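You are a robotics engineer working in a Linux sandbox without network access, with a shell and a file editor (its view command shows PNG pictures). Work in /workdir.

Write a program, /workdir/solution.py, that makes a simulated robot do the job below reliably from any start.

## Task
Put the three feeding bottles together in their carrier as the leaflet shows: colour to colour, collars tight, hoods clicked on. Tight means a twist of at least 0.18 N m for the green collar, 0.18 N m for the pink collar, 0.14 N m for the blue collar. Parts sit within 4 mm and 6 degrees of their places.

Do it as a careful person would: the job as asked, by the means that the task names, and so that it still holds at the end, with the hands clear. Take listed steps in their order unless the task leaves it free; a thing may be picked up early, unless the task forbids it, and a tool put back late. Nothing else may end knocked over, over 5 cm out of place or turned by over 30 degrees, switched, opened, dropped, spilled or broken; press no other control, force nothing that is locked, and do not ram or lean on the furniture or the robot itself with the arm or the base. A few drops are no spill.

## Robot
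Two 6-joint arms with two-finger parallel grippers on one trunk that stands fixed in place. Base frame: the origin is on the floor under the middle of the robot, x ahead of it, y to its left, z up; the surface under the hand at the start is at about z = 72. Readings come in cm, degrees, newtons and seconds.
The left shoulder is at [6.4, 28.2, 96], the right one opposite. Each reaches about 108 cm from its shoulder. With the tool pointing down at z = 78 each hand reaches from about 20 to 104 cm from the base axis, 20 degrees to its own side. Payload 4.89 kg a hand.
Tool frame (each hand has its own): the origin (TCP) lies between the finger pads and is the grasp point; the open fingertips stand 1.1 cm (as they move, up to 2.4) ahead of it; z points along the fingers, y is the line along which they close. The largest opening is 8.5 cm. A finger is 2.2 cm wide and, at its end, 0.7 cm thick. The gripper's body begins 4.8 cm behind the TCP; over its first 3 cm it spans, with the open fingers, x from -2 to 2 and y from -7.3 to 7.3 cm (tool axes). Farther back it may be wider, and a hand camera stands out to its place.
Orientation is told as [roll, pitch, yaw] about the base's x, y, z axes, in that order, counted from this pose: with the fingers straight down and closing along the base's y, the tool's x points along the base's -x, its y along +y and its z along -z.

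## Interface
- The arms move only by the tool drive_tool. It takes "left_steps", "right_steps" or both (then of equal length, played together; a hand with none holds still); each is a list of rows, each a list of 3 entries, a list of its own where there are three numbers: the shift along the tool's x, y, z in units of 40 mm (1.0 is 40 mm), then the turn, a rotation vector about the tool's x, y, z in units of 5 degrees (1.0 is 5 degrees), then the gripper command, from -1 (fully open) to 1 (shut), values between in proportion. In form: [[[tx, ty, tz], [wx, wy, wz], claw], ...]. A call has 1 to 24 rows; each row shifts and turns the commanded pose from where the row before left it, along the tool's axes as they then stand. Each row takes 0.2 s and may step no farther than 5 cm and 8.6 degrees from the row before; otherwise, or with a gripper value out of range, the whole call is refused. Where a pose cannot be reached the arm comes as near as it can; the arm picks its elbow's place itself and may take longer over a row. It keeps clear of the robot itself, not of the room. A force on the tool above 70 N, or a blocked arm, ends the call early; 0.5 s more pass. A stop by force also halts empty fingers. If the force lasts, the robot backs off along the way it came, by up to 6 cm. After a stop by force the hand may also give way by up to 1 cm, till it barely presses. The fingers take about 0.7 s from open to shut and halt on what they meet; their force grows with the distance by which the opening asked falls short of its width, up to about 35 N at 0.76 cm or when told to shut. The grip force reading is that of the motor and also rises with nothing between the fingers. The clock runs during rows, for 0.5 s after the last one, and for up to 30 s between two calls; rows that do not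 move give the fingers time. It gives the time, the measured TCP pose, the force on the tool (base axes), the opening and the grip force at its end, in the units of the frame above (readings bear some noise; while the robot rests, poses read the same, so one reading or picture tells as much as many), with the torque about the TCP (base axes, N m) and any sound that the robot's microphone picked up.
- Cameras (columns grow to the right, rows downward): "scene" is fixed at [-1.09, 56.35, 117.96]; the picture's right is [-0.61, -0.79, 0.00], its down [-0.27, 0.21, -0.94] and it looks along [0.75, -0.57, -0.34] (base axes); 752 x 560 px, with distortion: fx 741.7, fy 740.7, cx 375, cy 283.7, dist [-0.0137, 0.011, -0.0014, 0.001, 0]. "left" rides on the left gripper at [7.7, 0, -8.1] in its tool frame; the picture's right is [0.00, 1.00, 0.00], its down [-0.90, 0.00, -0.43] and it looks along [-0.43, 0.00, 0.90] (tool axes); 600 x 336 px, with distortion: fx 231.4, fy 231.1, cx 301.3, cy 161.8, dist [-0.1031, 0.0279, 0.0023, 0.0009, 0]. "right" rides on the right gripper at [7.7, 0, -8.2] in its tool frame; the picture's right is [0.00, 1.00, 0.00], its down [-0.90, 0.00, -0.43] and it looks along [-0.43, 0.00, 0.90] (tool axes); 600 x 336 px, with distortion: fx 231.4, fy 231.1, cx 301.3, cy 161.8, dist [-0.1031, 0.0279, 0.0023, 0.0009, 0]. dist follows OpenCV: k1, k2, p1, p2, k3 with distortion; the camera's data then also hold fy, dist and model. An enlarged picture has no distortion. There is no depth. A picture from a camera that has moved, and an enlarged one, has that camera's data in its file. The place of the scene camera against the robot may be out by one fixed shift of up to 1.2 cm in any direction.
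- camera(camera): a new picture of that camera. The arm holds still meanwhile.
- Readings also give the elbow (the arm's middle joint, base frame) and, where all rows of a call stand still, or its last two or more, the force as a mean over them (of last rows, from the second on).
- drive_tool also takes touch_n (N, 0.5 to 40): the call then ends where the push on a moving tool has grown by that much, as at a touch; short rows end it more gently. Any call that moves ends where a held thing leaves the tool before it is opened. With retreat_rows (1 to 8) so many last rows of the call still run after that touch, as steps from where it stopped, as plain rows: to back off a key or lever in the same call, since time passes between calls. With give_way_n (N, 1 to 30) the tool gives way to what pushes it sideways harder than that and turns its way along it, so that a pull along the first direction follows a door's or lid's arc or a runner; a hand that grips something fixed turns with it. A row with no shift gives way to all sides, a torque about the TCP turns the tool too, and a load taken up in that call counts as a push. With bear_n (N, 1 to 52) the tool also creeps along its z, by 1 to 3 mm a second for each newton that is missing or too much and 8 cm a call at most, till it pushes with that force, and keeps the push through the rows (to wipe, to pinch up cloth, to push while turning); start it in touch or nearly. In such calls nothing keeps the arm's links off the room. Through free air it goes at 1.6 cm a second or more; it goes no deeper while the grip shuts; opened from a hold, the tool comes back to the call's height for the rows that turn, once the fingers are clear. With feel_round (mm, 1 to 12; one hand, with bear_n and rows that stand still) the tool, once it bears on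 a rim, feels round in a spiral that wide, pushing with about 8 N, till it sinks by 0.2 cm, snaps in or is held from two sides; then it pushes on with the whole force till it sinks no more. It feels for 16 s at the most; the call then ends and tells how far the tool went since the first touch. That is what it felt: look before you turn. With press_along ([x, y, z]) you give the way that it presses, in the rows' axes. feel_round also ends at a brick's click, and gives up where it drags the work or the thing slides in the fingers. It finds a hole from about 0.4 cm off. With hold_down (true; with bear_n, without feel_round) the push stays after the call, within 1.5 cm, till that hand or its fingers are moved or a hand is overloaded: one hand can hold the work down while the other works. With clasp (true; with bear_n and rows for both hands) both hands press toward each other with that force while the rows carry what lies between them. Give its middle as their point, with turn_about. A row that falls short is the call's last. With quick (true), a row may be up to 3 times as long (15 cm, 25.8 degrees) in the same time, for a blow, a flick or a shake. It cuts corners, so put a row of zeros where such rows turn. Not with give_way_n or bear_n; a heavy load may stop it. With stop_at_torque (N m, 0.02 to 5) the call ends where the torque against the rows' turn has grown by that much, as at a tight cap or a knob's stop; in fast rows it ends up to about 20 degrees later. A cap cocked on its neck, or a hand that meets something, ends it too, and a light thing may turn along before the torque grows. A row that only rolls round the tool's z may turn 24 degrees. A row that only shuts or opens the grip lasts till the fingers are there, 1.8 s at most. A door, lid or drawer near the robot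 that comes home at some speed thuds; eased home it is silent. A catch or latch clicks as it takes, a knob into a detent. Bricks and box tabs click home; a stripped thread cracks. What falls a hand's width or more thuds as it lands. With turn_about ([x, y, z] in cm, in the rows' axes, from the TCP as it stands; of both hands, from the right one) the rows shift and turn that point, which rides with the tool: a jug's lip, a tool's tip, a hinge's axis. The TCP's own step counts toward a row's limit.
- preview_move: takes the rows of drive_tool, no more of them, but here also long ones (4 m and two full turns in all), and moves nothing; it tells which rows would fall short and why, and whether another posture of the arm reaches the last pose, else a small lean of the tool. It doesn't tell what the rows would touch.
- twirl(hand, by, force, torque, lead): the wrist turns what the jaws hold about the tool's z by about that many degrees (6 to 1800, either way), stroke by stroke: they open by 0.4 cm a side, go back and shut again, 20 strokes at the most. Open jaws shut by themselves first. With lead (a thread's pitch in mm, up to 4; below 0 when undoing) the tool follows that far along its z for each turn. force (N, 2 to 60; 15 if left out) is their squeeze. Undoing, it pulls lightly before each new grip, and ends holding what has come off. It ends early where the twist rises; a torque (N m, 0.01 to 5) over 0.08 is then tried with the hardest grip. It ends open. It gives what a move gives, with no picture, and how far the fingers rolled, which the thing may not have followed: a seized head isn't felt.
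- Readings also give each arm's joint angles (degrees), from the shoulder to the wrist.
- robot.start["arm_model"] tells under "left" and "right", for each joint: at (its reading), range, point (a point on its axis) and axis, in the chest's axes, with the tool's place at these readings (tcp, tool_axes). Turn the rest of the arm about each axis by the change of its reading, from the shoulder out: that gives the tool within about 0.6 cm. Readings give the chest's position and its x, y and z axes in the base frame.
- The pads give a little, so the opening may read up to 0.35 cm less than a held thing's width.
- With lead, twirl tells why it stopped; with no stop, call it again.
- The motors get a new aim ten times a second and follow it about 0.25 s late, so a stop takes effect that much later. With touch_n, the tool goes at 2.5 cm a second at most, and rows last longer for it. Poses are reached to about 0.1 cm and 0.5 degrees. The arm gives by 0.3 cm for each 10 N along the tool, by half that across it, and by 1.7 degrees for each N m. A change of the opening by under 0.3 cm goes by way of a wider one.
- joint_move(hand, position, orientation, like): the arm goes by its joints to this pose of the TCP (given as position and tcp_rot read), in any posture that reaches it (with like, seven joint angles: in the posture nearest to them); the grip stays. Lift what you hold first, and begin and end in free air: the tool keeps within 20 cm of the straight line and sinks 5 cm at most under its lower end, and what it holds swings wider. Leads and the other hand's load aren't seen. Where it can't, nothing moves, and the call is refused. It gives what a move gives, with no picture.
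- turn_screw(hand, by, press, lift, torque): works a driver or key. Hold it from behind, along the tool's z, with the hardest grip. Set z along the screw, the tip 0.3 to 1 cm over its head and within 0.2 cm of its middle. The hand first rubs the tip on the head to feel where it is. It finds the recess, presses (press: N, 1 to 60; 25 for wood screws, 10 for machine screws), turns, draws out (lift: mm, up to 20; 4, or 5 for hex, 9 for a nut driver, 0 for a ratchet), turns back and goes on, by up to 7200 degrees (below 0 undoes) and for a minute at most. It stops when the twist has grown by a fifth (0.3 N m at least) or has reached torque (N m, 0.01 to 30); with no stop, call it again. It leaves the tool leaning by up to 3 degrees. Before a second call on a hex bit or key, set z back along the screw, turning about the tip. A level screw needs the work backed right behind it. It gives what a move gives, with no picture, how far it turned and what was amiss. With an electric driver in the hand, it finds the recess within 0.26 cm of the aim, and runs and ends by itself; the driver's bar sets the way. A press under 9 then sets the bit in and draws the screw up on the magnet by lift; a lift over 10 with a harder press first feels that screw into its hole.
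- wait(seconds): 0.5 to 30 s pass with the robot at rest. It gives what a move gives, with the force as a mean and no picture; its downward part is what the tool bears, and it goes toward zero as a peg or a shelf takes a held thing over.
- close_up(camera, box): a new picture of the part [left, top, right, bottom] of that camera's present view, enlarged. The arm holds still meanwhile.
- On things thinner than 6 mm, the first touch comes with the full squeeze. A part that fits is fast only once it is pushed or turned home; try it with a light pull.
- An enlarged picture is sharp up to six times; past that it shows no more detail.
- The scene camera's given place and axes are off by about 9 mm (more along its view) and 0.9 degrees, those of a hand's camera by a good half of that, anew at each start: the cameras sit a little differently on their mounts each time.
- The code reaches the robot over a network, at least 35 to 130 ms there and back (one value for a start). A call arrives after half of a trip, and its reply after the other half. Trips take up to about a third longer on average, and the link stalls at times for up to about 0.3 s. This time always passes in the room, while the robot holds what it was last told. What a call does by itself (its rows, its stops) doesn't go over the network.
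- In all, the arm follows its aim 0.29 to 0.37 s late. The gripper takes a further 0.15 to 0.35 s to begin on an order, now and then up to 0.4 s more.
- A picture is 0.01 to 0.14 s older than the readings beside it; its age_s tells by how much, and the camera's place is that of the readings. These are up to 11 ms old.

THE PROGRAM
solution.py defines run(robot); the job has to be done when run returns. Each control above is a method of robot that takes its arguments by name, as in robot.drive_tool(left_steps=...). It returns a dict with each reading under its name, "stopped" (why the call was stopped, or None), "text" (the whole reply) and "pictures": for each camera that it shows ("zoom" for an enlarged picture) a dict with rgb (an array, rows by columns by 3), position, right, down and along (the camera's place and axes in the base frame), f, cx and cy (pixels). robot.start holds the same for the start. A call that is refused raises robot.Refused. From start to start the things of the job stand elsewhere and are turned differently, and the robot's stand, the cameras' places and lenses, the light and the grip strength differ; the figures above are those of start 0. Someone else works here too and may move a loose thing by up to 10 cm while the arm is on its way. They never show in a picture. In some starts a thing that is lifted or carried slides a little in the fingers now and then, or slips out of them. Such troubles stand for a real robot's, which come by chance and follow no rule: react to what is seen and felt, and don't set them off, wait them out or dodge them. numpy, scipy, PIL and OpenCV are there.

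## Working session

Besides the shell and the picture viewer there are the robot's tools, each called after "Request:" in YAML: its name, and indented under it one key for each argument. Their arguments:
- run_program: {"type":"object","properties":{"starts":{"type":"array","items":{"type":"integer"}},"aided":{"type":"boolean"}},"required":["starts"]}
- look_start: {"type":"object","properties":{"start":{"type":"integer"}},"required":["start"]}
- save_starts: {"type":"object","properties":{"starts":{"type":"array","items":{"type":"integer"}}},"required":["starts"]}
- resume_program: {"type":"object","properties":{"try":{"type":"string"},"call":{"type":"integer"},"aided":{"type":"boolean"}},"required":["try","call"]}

Start 0 reads:
time: 0.0
left_position: [63.21, 30.32, 101.94]
left_tcp_rot: [0.0, 0.0, 0.0]
left_ft_force: [-0.1, 1.0, 0.1]
left_moment: [0.01, 0.01, -0.01]
left_finger_gap: 8.5
left_grasp_force: 0.1
left_joint angles: [-1.8, 12.6, 0.0, 94.2, 106.8, 90.0, -1.7]
left_elbow: [15.57, 41.64, 137.47]
right_position: [64.38, -23.7, 104.13]
right_tcp_rot: [0.0, 0.0, 0.0]
right_ft_force: [-0.6, -0.2, 0.2]
right_moment: [-0.01, -0.01, 0.0]
right_finger_gap: 8.5
right_grasp_force: 0.0
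right_joint angles: [4.8, 15.6, 0.0, 87.0, 102.7, 90.0, 4.8]
right_elbow: [17.83, -40.24, 136.73]
chest position: [-0.01, 0.0, 95.99]
chest axes: [[1.0, 0.0, 0.0], [0.0, 1.0, 0.0], [0.0, 0.0, 1.0]]
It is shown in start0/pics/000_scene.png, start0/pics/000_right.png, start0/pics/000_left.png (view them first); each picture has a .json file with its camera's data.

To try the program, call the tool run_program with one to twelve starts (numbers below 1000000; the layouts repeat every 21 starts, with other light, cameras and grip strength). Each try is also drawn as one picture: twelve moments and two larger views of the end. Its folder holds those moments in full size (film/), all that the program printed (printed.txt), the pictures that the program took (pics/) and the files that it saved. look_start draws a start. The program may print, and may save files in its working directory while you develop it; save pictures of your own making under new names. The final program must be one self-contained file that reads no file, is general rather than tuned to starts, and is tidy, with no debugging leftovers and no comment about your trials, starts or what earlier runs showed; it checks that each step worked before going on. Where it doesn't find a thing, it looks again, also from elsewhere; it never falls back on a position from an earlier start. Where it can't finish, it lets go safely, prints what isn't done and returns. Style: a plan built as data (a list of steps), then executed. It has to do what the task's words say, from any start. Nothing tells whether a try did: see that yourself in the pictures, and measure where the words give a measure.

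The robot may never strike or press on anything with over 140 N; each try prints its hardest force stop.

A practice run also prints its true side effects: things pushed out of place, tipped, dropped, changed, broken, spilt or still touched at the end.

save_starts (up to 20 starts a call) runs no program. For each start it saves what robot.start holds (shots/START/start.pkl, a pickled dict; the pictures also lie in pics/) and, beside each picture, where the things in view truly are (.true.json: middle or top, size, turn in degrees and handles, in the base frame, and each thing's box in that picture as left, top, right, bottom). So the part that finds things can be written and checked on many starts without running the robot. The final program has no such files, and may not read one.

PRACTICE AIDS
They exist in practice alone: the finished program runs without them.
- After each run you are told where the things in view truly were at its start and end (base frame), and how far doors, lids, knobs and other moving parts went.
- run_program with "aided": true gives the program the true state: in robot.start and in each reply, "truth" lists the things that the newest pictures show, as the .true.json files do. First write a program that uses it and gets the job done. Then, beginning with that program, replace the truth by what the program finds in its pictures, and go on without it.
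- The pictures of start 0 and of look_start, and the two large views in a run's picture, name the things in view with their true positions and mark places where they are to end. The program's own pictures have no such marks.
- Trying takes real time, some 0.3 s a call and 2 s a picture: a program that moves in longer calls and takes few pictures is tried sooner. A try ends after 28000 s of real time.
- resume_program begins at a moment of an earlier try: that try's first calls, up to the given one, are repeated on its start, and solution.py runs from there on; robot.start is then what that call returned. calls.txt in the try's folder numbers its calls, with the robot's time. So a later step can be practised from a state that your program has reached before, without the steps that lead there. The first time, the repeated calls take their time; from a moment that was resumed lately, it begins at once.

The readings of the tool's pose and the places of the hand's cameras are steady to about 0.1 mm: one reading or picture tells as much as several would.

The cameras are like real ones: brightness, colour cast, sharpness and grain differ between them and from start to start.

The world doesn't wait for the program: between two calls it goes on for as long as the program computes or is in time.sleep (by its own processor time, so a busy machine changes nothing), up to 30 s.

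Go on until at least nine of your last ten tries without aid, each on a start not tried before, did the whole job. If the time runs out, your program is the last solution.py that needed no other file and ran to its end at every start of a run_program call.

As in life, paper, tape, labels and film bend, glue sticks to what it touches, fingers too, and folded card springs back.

```bash
cd /workdir; ls -laR . | head -50; for f in start0/pics/*.json; do echo $f; cat $f; echo; done; nproc; free -g; python3 -c "import cv2, scipy, numpy; print(cv2.__version__, scipy.__version__, numpy.__version__)"; pip list 2>/dev/null
```

```text
.:
total 16
drwxr-xr-x  4 agent agent 4096 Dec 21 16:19 .
drwxr-xr-x 22 root  root  4096 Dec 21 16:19 ..
drwxr-xr-x  2 agent agent 4096 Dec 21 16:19 pics
drwxr-xr-x  3 agent agent 4096 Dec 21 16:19 start0

./pics:
total 8
drwxr-xr-x 2 agent agent 4096 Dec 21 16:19 .
drwxr-xr-x 4 agent agent 4096 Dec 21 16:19 ..

./start0:
total 12
drwxr-xr-x 3 agent agent 4096 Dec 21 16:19 .
drwxr-xr-x 4 agent agent 4096 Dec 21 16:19 ..
drwxr-xr-x 2 agent agent 4096 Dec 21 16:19 pics

./start0/pics:
total 1072
drwxr-xr-x 2 agent agent   4096 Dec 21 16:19 .
drwxr-xr-x 3 agent agent   4096 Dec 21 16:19 ..
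-rw-r--r-- 1 agent agent    272 Jan  1  1970 000_left.json
-rw-r--r-- 1 agent agent 270840 Jan  1  1970 000_left.png
-rw-r--r-- 1 agent agent    274 Jan  1  1970 000_right.json
-rw-r--r-- 1 agent agent 279990 Jan  1  1970 000_right.png
-rw-r--r-- 1 agent agent    272 Jan  1  1970 000_scene.json
-rw-r--r-- 1 agent agent 516234 Jan  1  1970 000_scene.png
start0/pics/000_left.json
{"position": [55.61, 30.31, 110.1], "right": [0.0004, 1.0, -0.0004], "down": [0.9026, -0.0002, 0.4306], "along": [0.4306, -0.0005, -0.9026], "f": 231.4, "cx": 301.3, "cy": 161.8, "fy": 231.1, "dist": [-0.1031, 0.0279, 0.0023, 0.0009, 0], "model": "radial", "age_s": 0.021}
start0/pics/000_right.json
{"position": [56.61, -23.75, 112.21], "right": [0.0003, 1.0, -0.0003], "down": [0.9026, -0.0002, 0.4305], "along": [0.4305, -0.0004, -0.9026], "f": 231.4, "cx": 301.3, "cy": 161.8, "fy": 231.1, "dist": [-0.1031, 0.0279, 0.0023, 0.0009, 0], "model": "radial", "age_s": 0.045}
start0/pics/000_scene.json
{"position": [-1.09, 56.35, 117.96], "right": [-0.6068, -0.7948, 0.0], "down": [-0.2742, 0.2094, -0.9386], "along": [0.746, -0.5696, -0.345], "f": 741.7, "cx": 375.0, "cy": 283.7, "fy": 740.7, "dist": [-0.0137, 0.011, -0.0014, 0.001, 0], "model": "radial", "age_s": 0.042}
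2
               total        used        free      shared  buff/cache   available
Mem:               3           0           3           0           0           3
Swap:              0           0           0
4.12.0 1.16.1 2.3.5
```

View /workdir/start0/pics/000_scene.png

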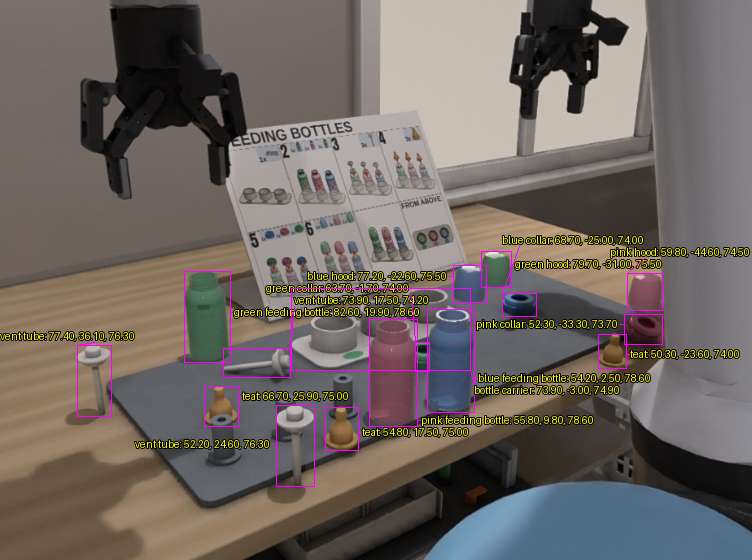

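View /workdir/start0/pics/000_left.png

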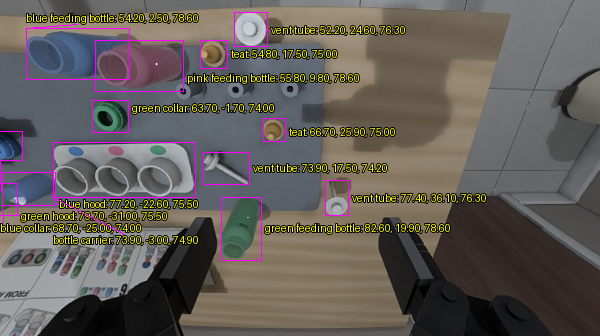

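View /workdir/start0/pics/000_right.png

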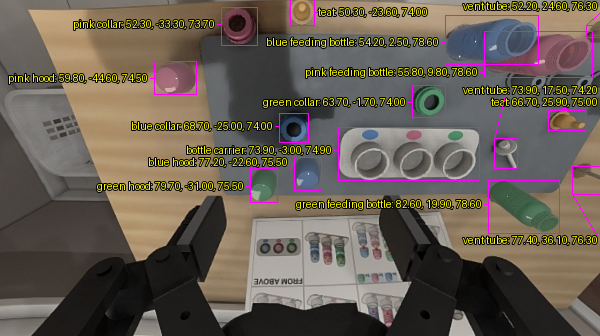

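Request:
save_starts:
  starts: [0,1,2,3,4,5,6,7,8,9,10,11,12,13,14,15,16,17,18,19]

```text
shots/0: start.pkl, pics/000_scene.true.json, pics/000_right.true.json, pics/000_left.true.json
shots/1: start.pkl, pics/000_scene.true.json, pics/000_right.true.json, pics/000_left.true.json
shots/2: start.pkl, pics/000_scene.true.json, pics/000_right.true.json, pics/000_left.true.json
shots/3: start.pkl, pics/000_scene.true.json, pics/000_right.true.json, pics/000_left.true.json
shots/4: start.pkl, pics/000_scene.true.json, pics/000_right.true.json, pics/000_left.true.json
shots/5: start.pkl, pics/000_scene.true.json, pics/000_right.true.json, pics/000_left.true.json
shots/6: start.pkl, pics/000_scene.true.json, pics/000_right.true.json, pics/000_left.true.json
shots/7: start.pkl, pics/000_scene.true.json, pics/000_right.true.json, pics/000_left.true.json
shots/8: start.pkl, pics/000_scene.true.json, pics/000_right.true.json, pics/000_left.true.json
shots/9: start.pkl, pics/000_scene.true.json, pics/000_right.true.json, pics/000_left.true.json
shots/10: start.pkl, pics/000_scene.true.json, pics/000_right.true.json, pics/000_left.true.json
shots/11: start.pkl, pics/000_scene.true.json, pics/000_right.true.json, pics/000_left.true.json
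shots/12: start.pkl, pics/000_scene.true.json, pics/000_right.true.json, pics/000_left.true.json
shots/13: start.pkl, pics/000_scene.true.json, pics/000_right.true.json, pics/000_left.true.json
shots/14: start.pkl, pics/000_scene.true.json, pics/000_right.true.json, pics/000_left.true.json
shots/15: start.pkl, pics/000_scene.true.json, pics/000_right.true.json, pics/000_left.true.json
shots/16: start.pkl, pics/000_scene.true.json, pics/000_right.true.json, pics/000_left.true.json
shots/17: start.pkl, pics/000_scene.true.json, pics/000_right.true.json, pics/000_left.true.json
shots/18: start.pkl, pics/000_scene.true.json, pics/000_right.true.json, pics/000_left.true.json
shots/19: start.pkl, pics/000_scene.true.json, pics/000_right.true.json, pics/000_left.true.json
```

```bash
cd /workdir; cat > solution.py <<'EOF'
import numpy as np
def run(robot):
    s = robot.start
    for k,v in s.items():
        if k not in ('pictures',): print(k, repr(v))
    print({k:(v if k!='rgb' else v.shape) for k,v in s['pictures']['left'].items()})
    print([m for m in dir(robot) if not m.startswith('_')])
    r = robot.close_up(camera='scene', box=[220,100,490,320])
    print(r['text'])
    for box in ([220,110,350,230],[330,105,460,215],[240,210,370,320],[350,180,480,290]):
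        r = robot.close_up(camera='scene', box=box)
    print({k:(v if k!='rgb' else v.shape) for k,v in r['pictures']['zoom'].items()})
    r = robot.close_up(camera='right', box=[240,210,450,330])
    r = robot.camera(camera='right')
    print(r['text'])
    print(r.keys())
EOF
```

```text
(no output)
```

Request:
run_program:
  starts: [0]
  aided: true

```text
start 0: the program ran to its end; ended at 0 s after 7 calls; force stops 0; side effects: none; picture: runs/002_start0/film.png
truly, at the start (base frame, cm): green feeding bottle middle [82.6, 19.9, 78.6], turned 83.0 degrees; vent tube middle [52.2, 24.6, 76.3], turned -26.0 degrees; teat middle [66.7, 25.9, 75.0], turned -141.0 degrees; pink feeding bottle middle [55.8, 9.8, 78.6], turned -91.0 degrees; vent tube middle [77.4, 36.1, 76.3], turned 42.0 degrees; teat middle [50.3, -23.6, 74.0], turned -12.0 degrees; blue feeding bottle middle [54.2, 2.5, 78.6], turned -173.0 degrees; vent tube middle [73.9, 17.5, 74.2], turned -30.0 degrees; teat middle [54.8, 17.5, 75.0], turned 16.0 degrees; green collar middle [63.7, -1.7, 74.0], turned -62.0 degrees; green hood middle [79.7, -31.0, 75.5], turned -24.0 degrees; pink collar middle [52.3, -33.3, 73.7], turned -177.0 degrees; pink hood middle [59.8, -44.6, 74.5], turned 59.0 degrees; blue collar middle [68.7, -25.0, 74.0], turned 150.0 degrees; blue hood middle [77.2, -22.6, 75.5], turned -29.0 degrees; bottle carrier middle [73.9, -3.0, 74.9], turned -90.0 degrees
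truly, at the end (base frame, cm): green feeding bottle middle [82.6, 19.9, 78.6], turned 83.0 degrees; vent tube middle [52.2, 24.6, 76.3], turned -26.0 degrees; teat middle [66.7, 25.9, 75.0], turned -141.0 degrees; pink feeding bottle middle [55.8, 9.8, 78.6], turned -91.0 degrees; vent tube middle [77.4, 36.1, 76.3], turned 42.0 degrees; teat middle [50.3, -23.6, 74.0], turned -12.0 degrees; blue feeding bottle middle [54.2, 2.5, 78.6], turned -173.0 degrees; vent tube middle [73.9, 17.5, 74.2], turned -30.0 degrees; teat middle [54.8, 17.5, 75.0], turned 16.0 degrees; green collar middle [63.7, -1.7, 74.0], turned -62.0 degrees; green hood middle [79.7, -31.0, 75.5], turned -24.0 degrees; pink collar middle [52.3, -33.3, 73.7], turned -177.0 degrees; pink hood middle [59.8, -44.6, 74.5], turned 59.0 degrees; blue collar middle [68.7, -25.0, 74.0], turned 150.0 degrees; blue hood middle [77.2, -22.6, 75.5], turned -29.0 degrees; bottle carrier middle [73.9, -3.0, 74.9], turned -90.0 degrees
8.7, -25.0, 74.0], 'size': [5.1, 5.1, 2.0], 'yaw': 150.0, 'tilt': 0, 'foot_top_z': [73.0, 75.0]}, {'name': 'blue hood', 'centre': [77.2, -22.6, 75.5], 'size': [5.1, 5.1, 5.0], 'yaw': -29.0, 'tilt': 0, 'foot_top_z': [73.0, 78.0]}, {'name': 'bottle carrier', 'centre': [73.9, -3.0, 74.9], 'size': [27.0, 10.3, 3.8], 'yaw': -90.0, 'tilt': 0, 'foot_top_z': [73.0, 76.8]}]
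arm_model {'left': {'at': [-1.75, 12.62, 0.0, 94.18, 106.82, 89.98, -1.74], 'range': [[-170.0, 170.0], [-95.0, 112.0], [0.0, 0.0], [2.0, 164.0], [-66.0, 273.0], [-170.0, 170.0], [-175.0, 175.0]], 'point': [[6.0, 42.0, 0.0], [6.42, 28.21, 0.0], [6.42, 28.21, 0.0], [15.31, 41.58, 41.47], [52.81, 42.73, 30.14], [53.2, 30.04, 30.14], [63.2, 30.34, 20.14]], 'axis': [[0.0, 0.0, -1.0], [-0.0305, 0.9995, 0.0], [0.0, 0.0, 0.0], [-0.0305, 0.9995, 0.0], [0.0305, -0.9995, 0.0], [0.9995, 0.0305, 0.0003], [-0.0003, 0.0003, 1.0]], 'slides': [False, False, False, False, False, False, False], 'tcp': [63.2, 30.33, 5.94], 'tool_axes': [[-1.0, -0.0002, -0.0003], [-0.0002, 1.0, -0.0003], [0.0003, -0.0003, -1.0]]}, 'right': {'at': [4.76, 15.65, 0.0, 87.01, 102.66, 90.0, 4.76], 'range': [[-170.0, 170.0], [-95.0, 112.0], [0.0, 0.0], [2.0, 164.0], [-66.0, 273.0], [-170.0, 170.0], [-175.0, 175.0]], 'point': [[6.0, -42.0, 0.0], [4.85, -28.25, 0.0], [4.85, -28.25, 0.0], [17.37, -40.35, 40.92], [55.48, -37.17, 32.33], [54.43, -24.52, 32.33], [64.39, -23.69, 22.33]], 'axis': [[0.0, 0.0, 1.0], [-0.0831, 0.9965, 0.0], [0.0, 0.0, 0.0], [-0.0831, 0.9965, 0.0], [0.0831, -0.9965, 0.0], [-0.9965, -0.0831, 0.0], [0.0, 0.0, -1.0]], 'slides': [False, False, False, False, False, False, False], 'tcp': [64.39, -23.69, 8.13], 'tool_axes': [[-1.0, 0.0, 0.0], [0.0, 1.0, 0.0], [0.0, 0.0, -1.0]]}}
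{'position': array([ 55.61,  30.31, 110.1 ]), 'right': array([ 4.e-04,  1.e+00, -4.e-04]), 'down': array([ 9.026e-01, -2.000e-04,  4.306e-01]), 'along': array([ 4.306e-01, -5.000e-04, -9.026e-01]), 'f': 231.4, 'cx': 301.3, 'cy': 161.8, 'fy': 231.1, 'dist': array([-0.1031,  0.0279,  0.0023,  0.0009,  0.    ]), 'model': 'radial', 'age_s': 0.021, 'rgb': (336, 600, 3)}
['Refused', 'start']
2.54 times; it has an f, cx and cy of its own
{'position': array([ -1.09,  56.35, 117.96]), 'right': array([-0.6068, -0.7948,  0.    ]), 'down': array([-0.2742,  0.2094, -0.9386]), 'along': array([ 0.746 , -0.5696, -0.345 ]), 'f': 3774.3, 'cx': 172.3, 'cy': 528.4, 'age_s': 0.067, 'rgb': (561, 752, 3)}
taken
dict_keys(['stopped', 'text', 'taken', 'truth', 'pictures'])
```

```bash
cd /workdir; ls -R runs | head -60; cat runs/002_start0/printed.txt | cut -c1-2500; cat runs/002_start0/calls.txt; cat shots/0/pics/000_right.true.json
```

```text
runs:
002_start0

runs/002_start0:
calls.txt
film
film.png
pics
printed.txt
solution.py

runs/002_start0/film:
00_0s.png
01_0s.png
02_0s.png
03_0s.png
04_0s.png
05_0s.png
06_0s.png
07_0s.png
08_0s.png
09_0s.png
10_0s.png
11_0s.png

runs/002_start0/pics:
000_left.json
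000_left.png
000_right.json
000_right.png
000_scene.json
000_scene.png
001_zoom.json
001_zoom.png
002_zoom.json
002_zoom.png
003_zoom.json
003_zoom.png
004_zoom.json
004_zoom.png
005_zoom.json
005_zoom.png
006_zoom.json
006_zoom.png
007_right.json
007_right.png
stopped None
text 'time: 0.0\nleft_position: [63.21, 30.32, 101.94]\nleft_tcp_rot: [0.0, 0.0, 0.0]\nleft_ft_force: [-0.1, 1.0, 0.1]\nleft_moment: [0.01, 0.01, -0.01]\nleft_finger_gap: 8.5\nleft_grasp_force: 0.1\nleft_joint angles: [-1.8, 12.6, 0.0, 94.2, 106.8, 90.0, -1.7]\nleft_elbow: [15.57, 41.64, 137.47]\nright_position: [64.38, -23.7, 104.13]\nright_tcp_rot: [0.0, 0.0, 0.0]\nright_ft_force: [-0.6, -0.2, 0.2]\nright_moment: [-0.01, -0.01, 0.0]\nright_finger_gap: 8.5\nright_grasp_force: 0.0\nright_joint angles: [4.8, 15.6, 0.0, 87.0, 102.7, 90.0, 4.8]\nright_elbow: [17.83, -40.24, 136.73]\nchest position: [-0.01, 0.0, 95.99]\nchest axes: [[1.0, 0.0, 0.0], [0.0, 1.0, 0.0], [0.0, 0.0, 1.0]]'
time 0.0
left_position [63.21, 30.32, 101.94]
left_tcp_rot [0.0, 0.0, 0.0]
left_ft_force [-0.1, 1.0, 0.1]
left_moment [0.01, 0.01, -0.01]
left_finger_gap 8.5
left_grasp_force 0.1
left_joint angles [-1.8, 12.6, 0.0, 94.2, 106.8, 90.0, -1.7]
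left_elbow [15.57, 41.64, 137.47]
right_position [64.38, -23.7, 104.13]
right_tcp_rot [0.0, 0.0, 0.0]
right_ft_force [-0.6, -0.2, 0.2]
right_moment [-0.01, -0.01, 0.0]
right_finger_gap 8.5
right_grasp_force 0.0
right_joint angles [4.8, 15.6, 0.0, 87.0, 102.7, 90.0, 4.8]
right_elbow [17.83, -40.24, 136.73]
chest position [-0.01, 0.0, 95.99]
chest axes [[1.0, 0.0, 0.0], [0.0, 1.0, 0.0], [0.0, 0.0, 1.0]]
truth [{'name': 'green feeding bottle', 'centre': [82.6, 19.9, 78.6], 'size': [5.2, 5.2, 11.2], 'yaw': 83.0, 'tilt': 0, 'foot_top_z': [73.0, 84.2]}, {'name': 'vent tube', 'centre': [52.2, 24.6, 76.3], 'size': [3.6, 3.6, 8.7], 'yaw': -26.0, 'tilt': 0, 'foot_top_z': [72.0, 80.7]}, {'name': 'teat', 'centre': [66.7, 25.9, 75.0], 'size': [3.6, 3.6, 4.0], 'yaw': -141.0, 'tilt': 0, 'foot_top_z': [73.0, 77.0]}, {'name': 'pink feeding bottle', 'centre': [55.8, 9.8, 78.6], 'size': [5.2, 5.2, 11.2], 'yaw': -91.0, 'tilt': 0, 'foot_top_z': [73.0, 84.2]}, {'name': 'vent tube', 'centre': [77.4, 36.1, 76.3], 'size': [3.6, 3.6, 8.7], 'yaw': 42.0, 'tilt': 0, 'foot_top_z': [72.0, 80.7]}, {'name': 'teat', 'centre': [50.3, -23.6, 74.0], 'size': [3.6, 3.6, 4.0], 'yaw': -12.0, 'tilt': 0, 'foot_top_z': [72.0, 76.0]}, {'name': 'blue feeding bottle', 'centre': [54.2, 2.5, 78.6], 'size': [5.2, 5.2, 11.2], 'yaw': -173.0, 'tilt': 0, 'foot_top_z': [73.0, 84.2]}, {'name': 'vent tube', 'centre': [73.9, 17.5, 74.2], 'size': [3.6, 3.6, 8.7], 'yaw': -30.0, 'tilt': 79, 'foot_top_z': [70.8, 77.5]}, {'name': 'teat', 'centre': [54.8, 17.5, 75.0], 'size': [3.6, 3.6, 4.0], 'yaw': 16.0, 'tilt': 0, 'foot_top_z': [73.0, 77.0]}, {'name': 'green collar', 'centre': [63.7, -1.7, 74.0], 'size': [5.1, 5.1, 2.0], 'yaw': -62.0, 'tilt': 0, 'foot_top_z': [73.0, 75.0]}, {'name': 'green hood', 'centre': [79.7, -31.0, 75.5], 'size':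 [5.1, 5.1, 5.0], 'yaw': -24.0, 'tilt': 0, 'foot_top_z': [73.0, 78.0]}, {'name': 'pink collar', 'centre': [52.3, -33.3, 73.7], 'size': [5.1, 5.1, 2.0], 'yaw': -177.0, 'tilt': 16, 'foot_top_z': [72.0, 75.4]}, {'name': 'pink hood', 'centre': [59.8, -44.6, 74.5], 'size': [5.1, 5.1, 5.0], 'yaw': 59.0, 'tilt': 0, 'foot_top_z': [72.0, 77.0]}, {'name': 'blue collar', 'centre': [68.7, -25.0, 74.0], 'size': [5.1, 5.1, 2.0], 'yaw': 150.0, 'tilt': 0, 'foot_top_z': [73.0, 75.0]}, {'name': 'blue hood', 'centre': [77.2, -22.6, 75.5], 'size': [5.1, 5.1, 5.0], 'yaw': -29.0, 'tilt': 0, 'foot_top_z': [73.0, 78.0]}, {'name': 'bottle carrier', 'centre': [73.9, -3.0, 74.9], 'size': [27.0, 10.3, 3.8], 'yaw': -90.0, 'tilt': 0, 'foot_top_z': [73.0, 76.8]}]
arm_model {'left': {'at': [-1.75, 12.62, 0.0, 94.18, 106.82, 89.98, -1.74], 'range': [[-170.0, 170.0], [-95.0, 112.0], [0.0, 0.0], [2.0, 164.0], [-66.0, 273.0], [-170.0, 170.0], [-175.0, 175.0]], 'point': [[6.0, 42.0, 0.0], [6.42, 28.21, 0.0], [6.42, 28.21, 0.0], [15.31, 41.58, 41.47], [52.81, 42.73, 30.14], [53.2, 30.04, 30.14], [63.2, 30.34, 20.14]], 'axis': [[0.0, 0.0, -1.0], [-0.0305, 0.9995, 0.0], [0.0, 0.0, 0.0], [-0.0305, 0.9995, 0.0], [0.0305, -0.9995, 0.0], [0.9995, 0.0305, 0.0003], [-0.0003, 0.0003, 1.0]], 'slides': [False, False, False, False, False, False, False], 'tcp': [63.2, 30.33, 5.94], 'tool_axes': [[-1.0, -0.0002, -0.0003], [-0.0002, 1.0, -0.0003], [0.0003, -0.0003, -1.0]]}, 'right': {'at': [4.76, 15.65, 0.0, 87.01, 102.66, 90.0, 4.76], 'range': [[-170.0, 170.0], [-95.0, 112.0], [0.0, 0.0], [2.0, 164.0], [-66.0, 273.0], [-170.0, 170.0], [-175.0, 175.0]], 'point': [[6.0, -42.0, 0.0], [4.85, -28.25, 0.0], [4.85, -28.25, 0.0], [17.37, -40.35, 40.92], [55.48, -37.17, 32.33], [54.43, -24.52, 32.33], [64.39, -23.69, 22.33]], 'axis':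 [[0.0, 0.0, 1.0], [-0.0831, 0.9965, 0.0], [0.0, 0.0, 0.0], [-0.0831, 0.9965, 0.0], [0.0831, -0.9965, 0.0], [-0.9965, -0.0831, 0.0], [0.0, 0.0, -1.0]], 'slides': [False, False, False, False, False, False, False], 'tcp': [64.39, -23.69, 8.13], 'tool_axes': [[-1.0, 0.0, 0.0], [0.0, 1.0, 0.0], [0.0, 0.0, -1.0]]}}
{'position': array([ 55.61,  30.31, 110.1 ]), 'right': array([ 4.e-04,  1.e+00, -4.e-04]), 'down': array([ 9.026e-01, -2.000e-04,  4.306e-01]), 'along': array([ 4.306e-01, -5.000e-04, -9.026e-01]), 'f': 231.4, 'cx': 301.3, 'cy': 161.8, 'fy': 231.1, 'dist': array([-0.1031,  0.0279,  0.0023,  0.0009,  0.    ]), 'model': 'radial', 'age_s': 0.021, 'rgb': (336, 600, 3)}
['Refused', 'start']
2.54 times; it has an f, cx and cy of its own
{'position': array([ -1.09,  56.35, 117.96]), 'right': array([-0.6068, -0.7948,  0.    ]), 'down': array([-0.2742,  0.2094, -0.9386]), 'along': array([ 0.746 , -0.5696, -0.345 ]), 'f': 3774.3, 'cx': 172.3, 'cy': 528.4, 'age_s': 0.067, 'rgb': (561, 752, 3)}
taken
dict_keys(['stopped', 'text', 'taken', 'truth', 'pictures'])
1 0.1 s close_up
2 0.2 s close_up
3 0.2 s close_up
4 0.3 s close_up
5 0.4 s close_up
6 0.4 s close_up
7 0.5 s camera
{"time_s": 0.0, "things": [{"name": "green feeding bottle", "centre": [82.6, 19.9, 78.6], "size": [5.2, 5.2, 11.2], "yaw": 83.0, "tilt": 0, "foot_top_z": [73.0, 84.2], "box": [488, 180, 559, 233]}, {"name": "vent tube", "centre": [52.2, 24.6, 76.3], "size": [3.6, 3.6, 8.7], "yaw": -26.0, "tilt": 0, "foot_top_z": [72.0, 80.7], "box": [586, 25, 624, 37]}, {"name": "teat", "centre": [66.7, 25.9, 75.0], "size": [3.6, 3.6, 4.0], "yaw": -141.0, "tilt": 0, "foot_top_z": [73.0, 77.0], "box": [548, 110, 585, 130]}, {"name": "pink feeding bottle", "centre": [55.8, 9.8, 78.6], "size": [5.2, 5.2, 11.2], "yaw": -91.0,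 "tilt": 0, "foot_top_z": [73.0, 84.2], "box": [484, 31, 592, 77]}, {"name": "vent tube", "centre": [77.4, 36.1, 76.3], "size": [3.6, 3.6, 8.7], "yaw": 42.0, "tilt": 0, "foot_top_z": [72.0, 80.7], "box": [572, 166, 621, 194]}, {"name": "teat", "centre": [50.3, -23.6, 74.0], "size": [3.6, 3.6, 4.0], "yaw": -12.0, "tilt": 0, "foot_top_z": [72.0, 76.0], "box": [290, -1, 314, 25]}, {"name": "blue feeding bottle", "centre": [54.2, 2.5, 78.6], "size": [5.2, 5.2, 11.2], "yaw": -173.0, "tilt": 0, "foot_top_z": [73.0, 84.2], "box": [445, 15, 538, 64]}, {"name": "vent tube", "centre": [73.9, 17.5, 74.2], "size": [3.6, 3.6, 8.7], "yaw": -30.0, "tilt": 79, "foot_top_z": [70.8, 77.5], "box": [494, 138, 517, 168]}, {"name": "teat", "centre": [54.8, 17.5, 75.0], "size": [3.6, 3.6, 4.0], "yaw": 16.0, "tilt": 0, "foot_top_z": [73.0, 77.0]}, {"name": "green collar", "centre": [63.7, -1.7, 74.0], "size": [5.1, 5.1, 2.0], "yaw": -62.0, "tilt": 0, "foot_top_z": [73.0, 75.0], "box": [412, 85, 445, 117]}, {"name": "green hood", "centre": [79.7, -31.0, 75.5], "size": [5.1, 5.1, 5.0], "yaw": -24.0, "tilt": 0, "foot_top_z": [73.0, 78.0], "box": [250, 168, 277, 202]}, {"name": "pink collar", "centre": [52.3, -33.3, 73.7], "size": [5.1, 5.1, 2.0], "yaw": -177.0, "tilt": 16, "foot_top_z": [72.0, 75.4], "box": [221, 7, 257, 45]}, {"name": "pink hood", "centre": [59.8, -44.6, 74.5], "size": [5.1, 5.1, 5.0], "yaw": 59.0, "tilt": 0, "foot_top_z": [72.0, 77.0], "box": [154, 61, 196, 94]}, {"name": "blue collar", "centre": [68.7, -25.0, 74.0], "size": [5.1, 5.1, 2.0], "yaw": 150.0, "tilt": 0, "foot_top_z": [73.0, 75.0], "box": [279, 113, 308, 142]}, {"name": "blue hood", "centre": [77.2, -22.6, 75.5], "size": [5.1, 5.1, 5.0], "yaw": -29.0, "tilt": 0, "foot_top_z": [73.0, 78.0], "box": [294, 157, 321, 190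]}, {"name": "bottle carrier", "centre": [73.9, -3.0, 74.9], "size": [27.0, 10.3, 3.8], "yaw": -90.0, "tilt": 0, "foot_top_z": [73.0, 76.8], "box": [338, 127, 479, 180]}]}
```

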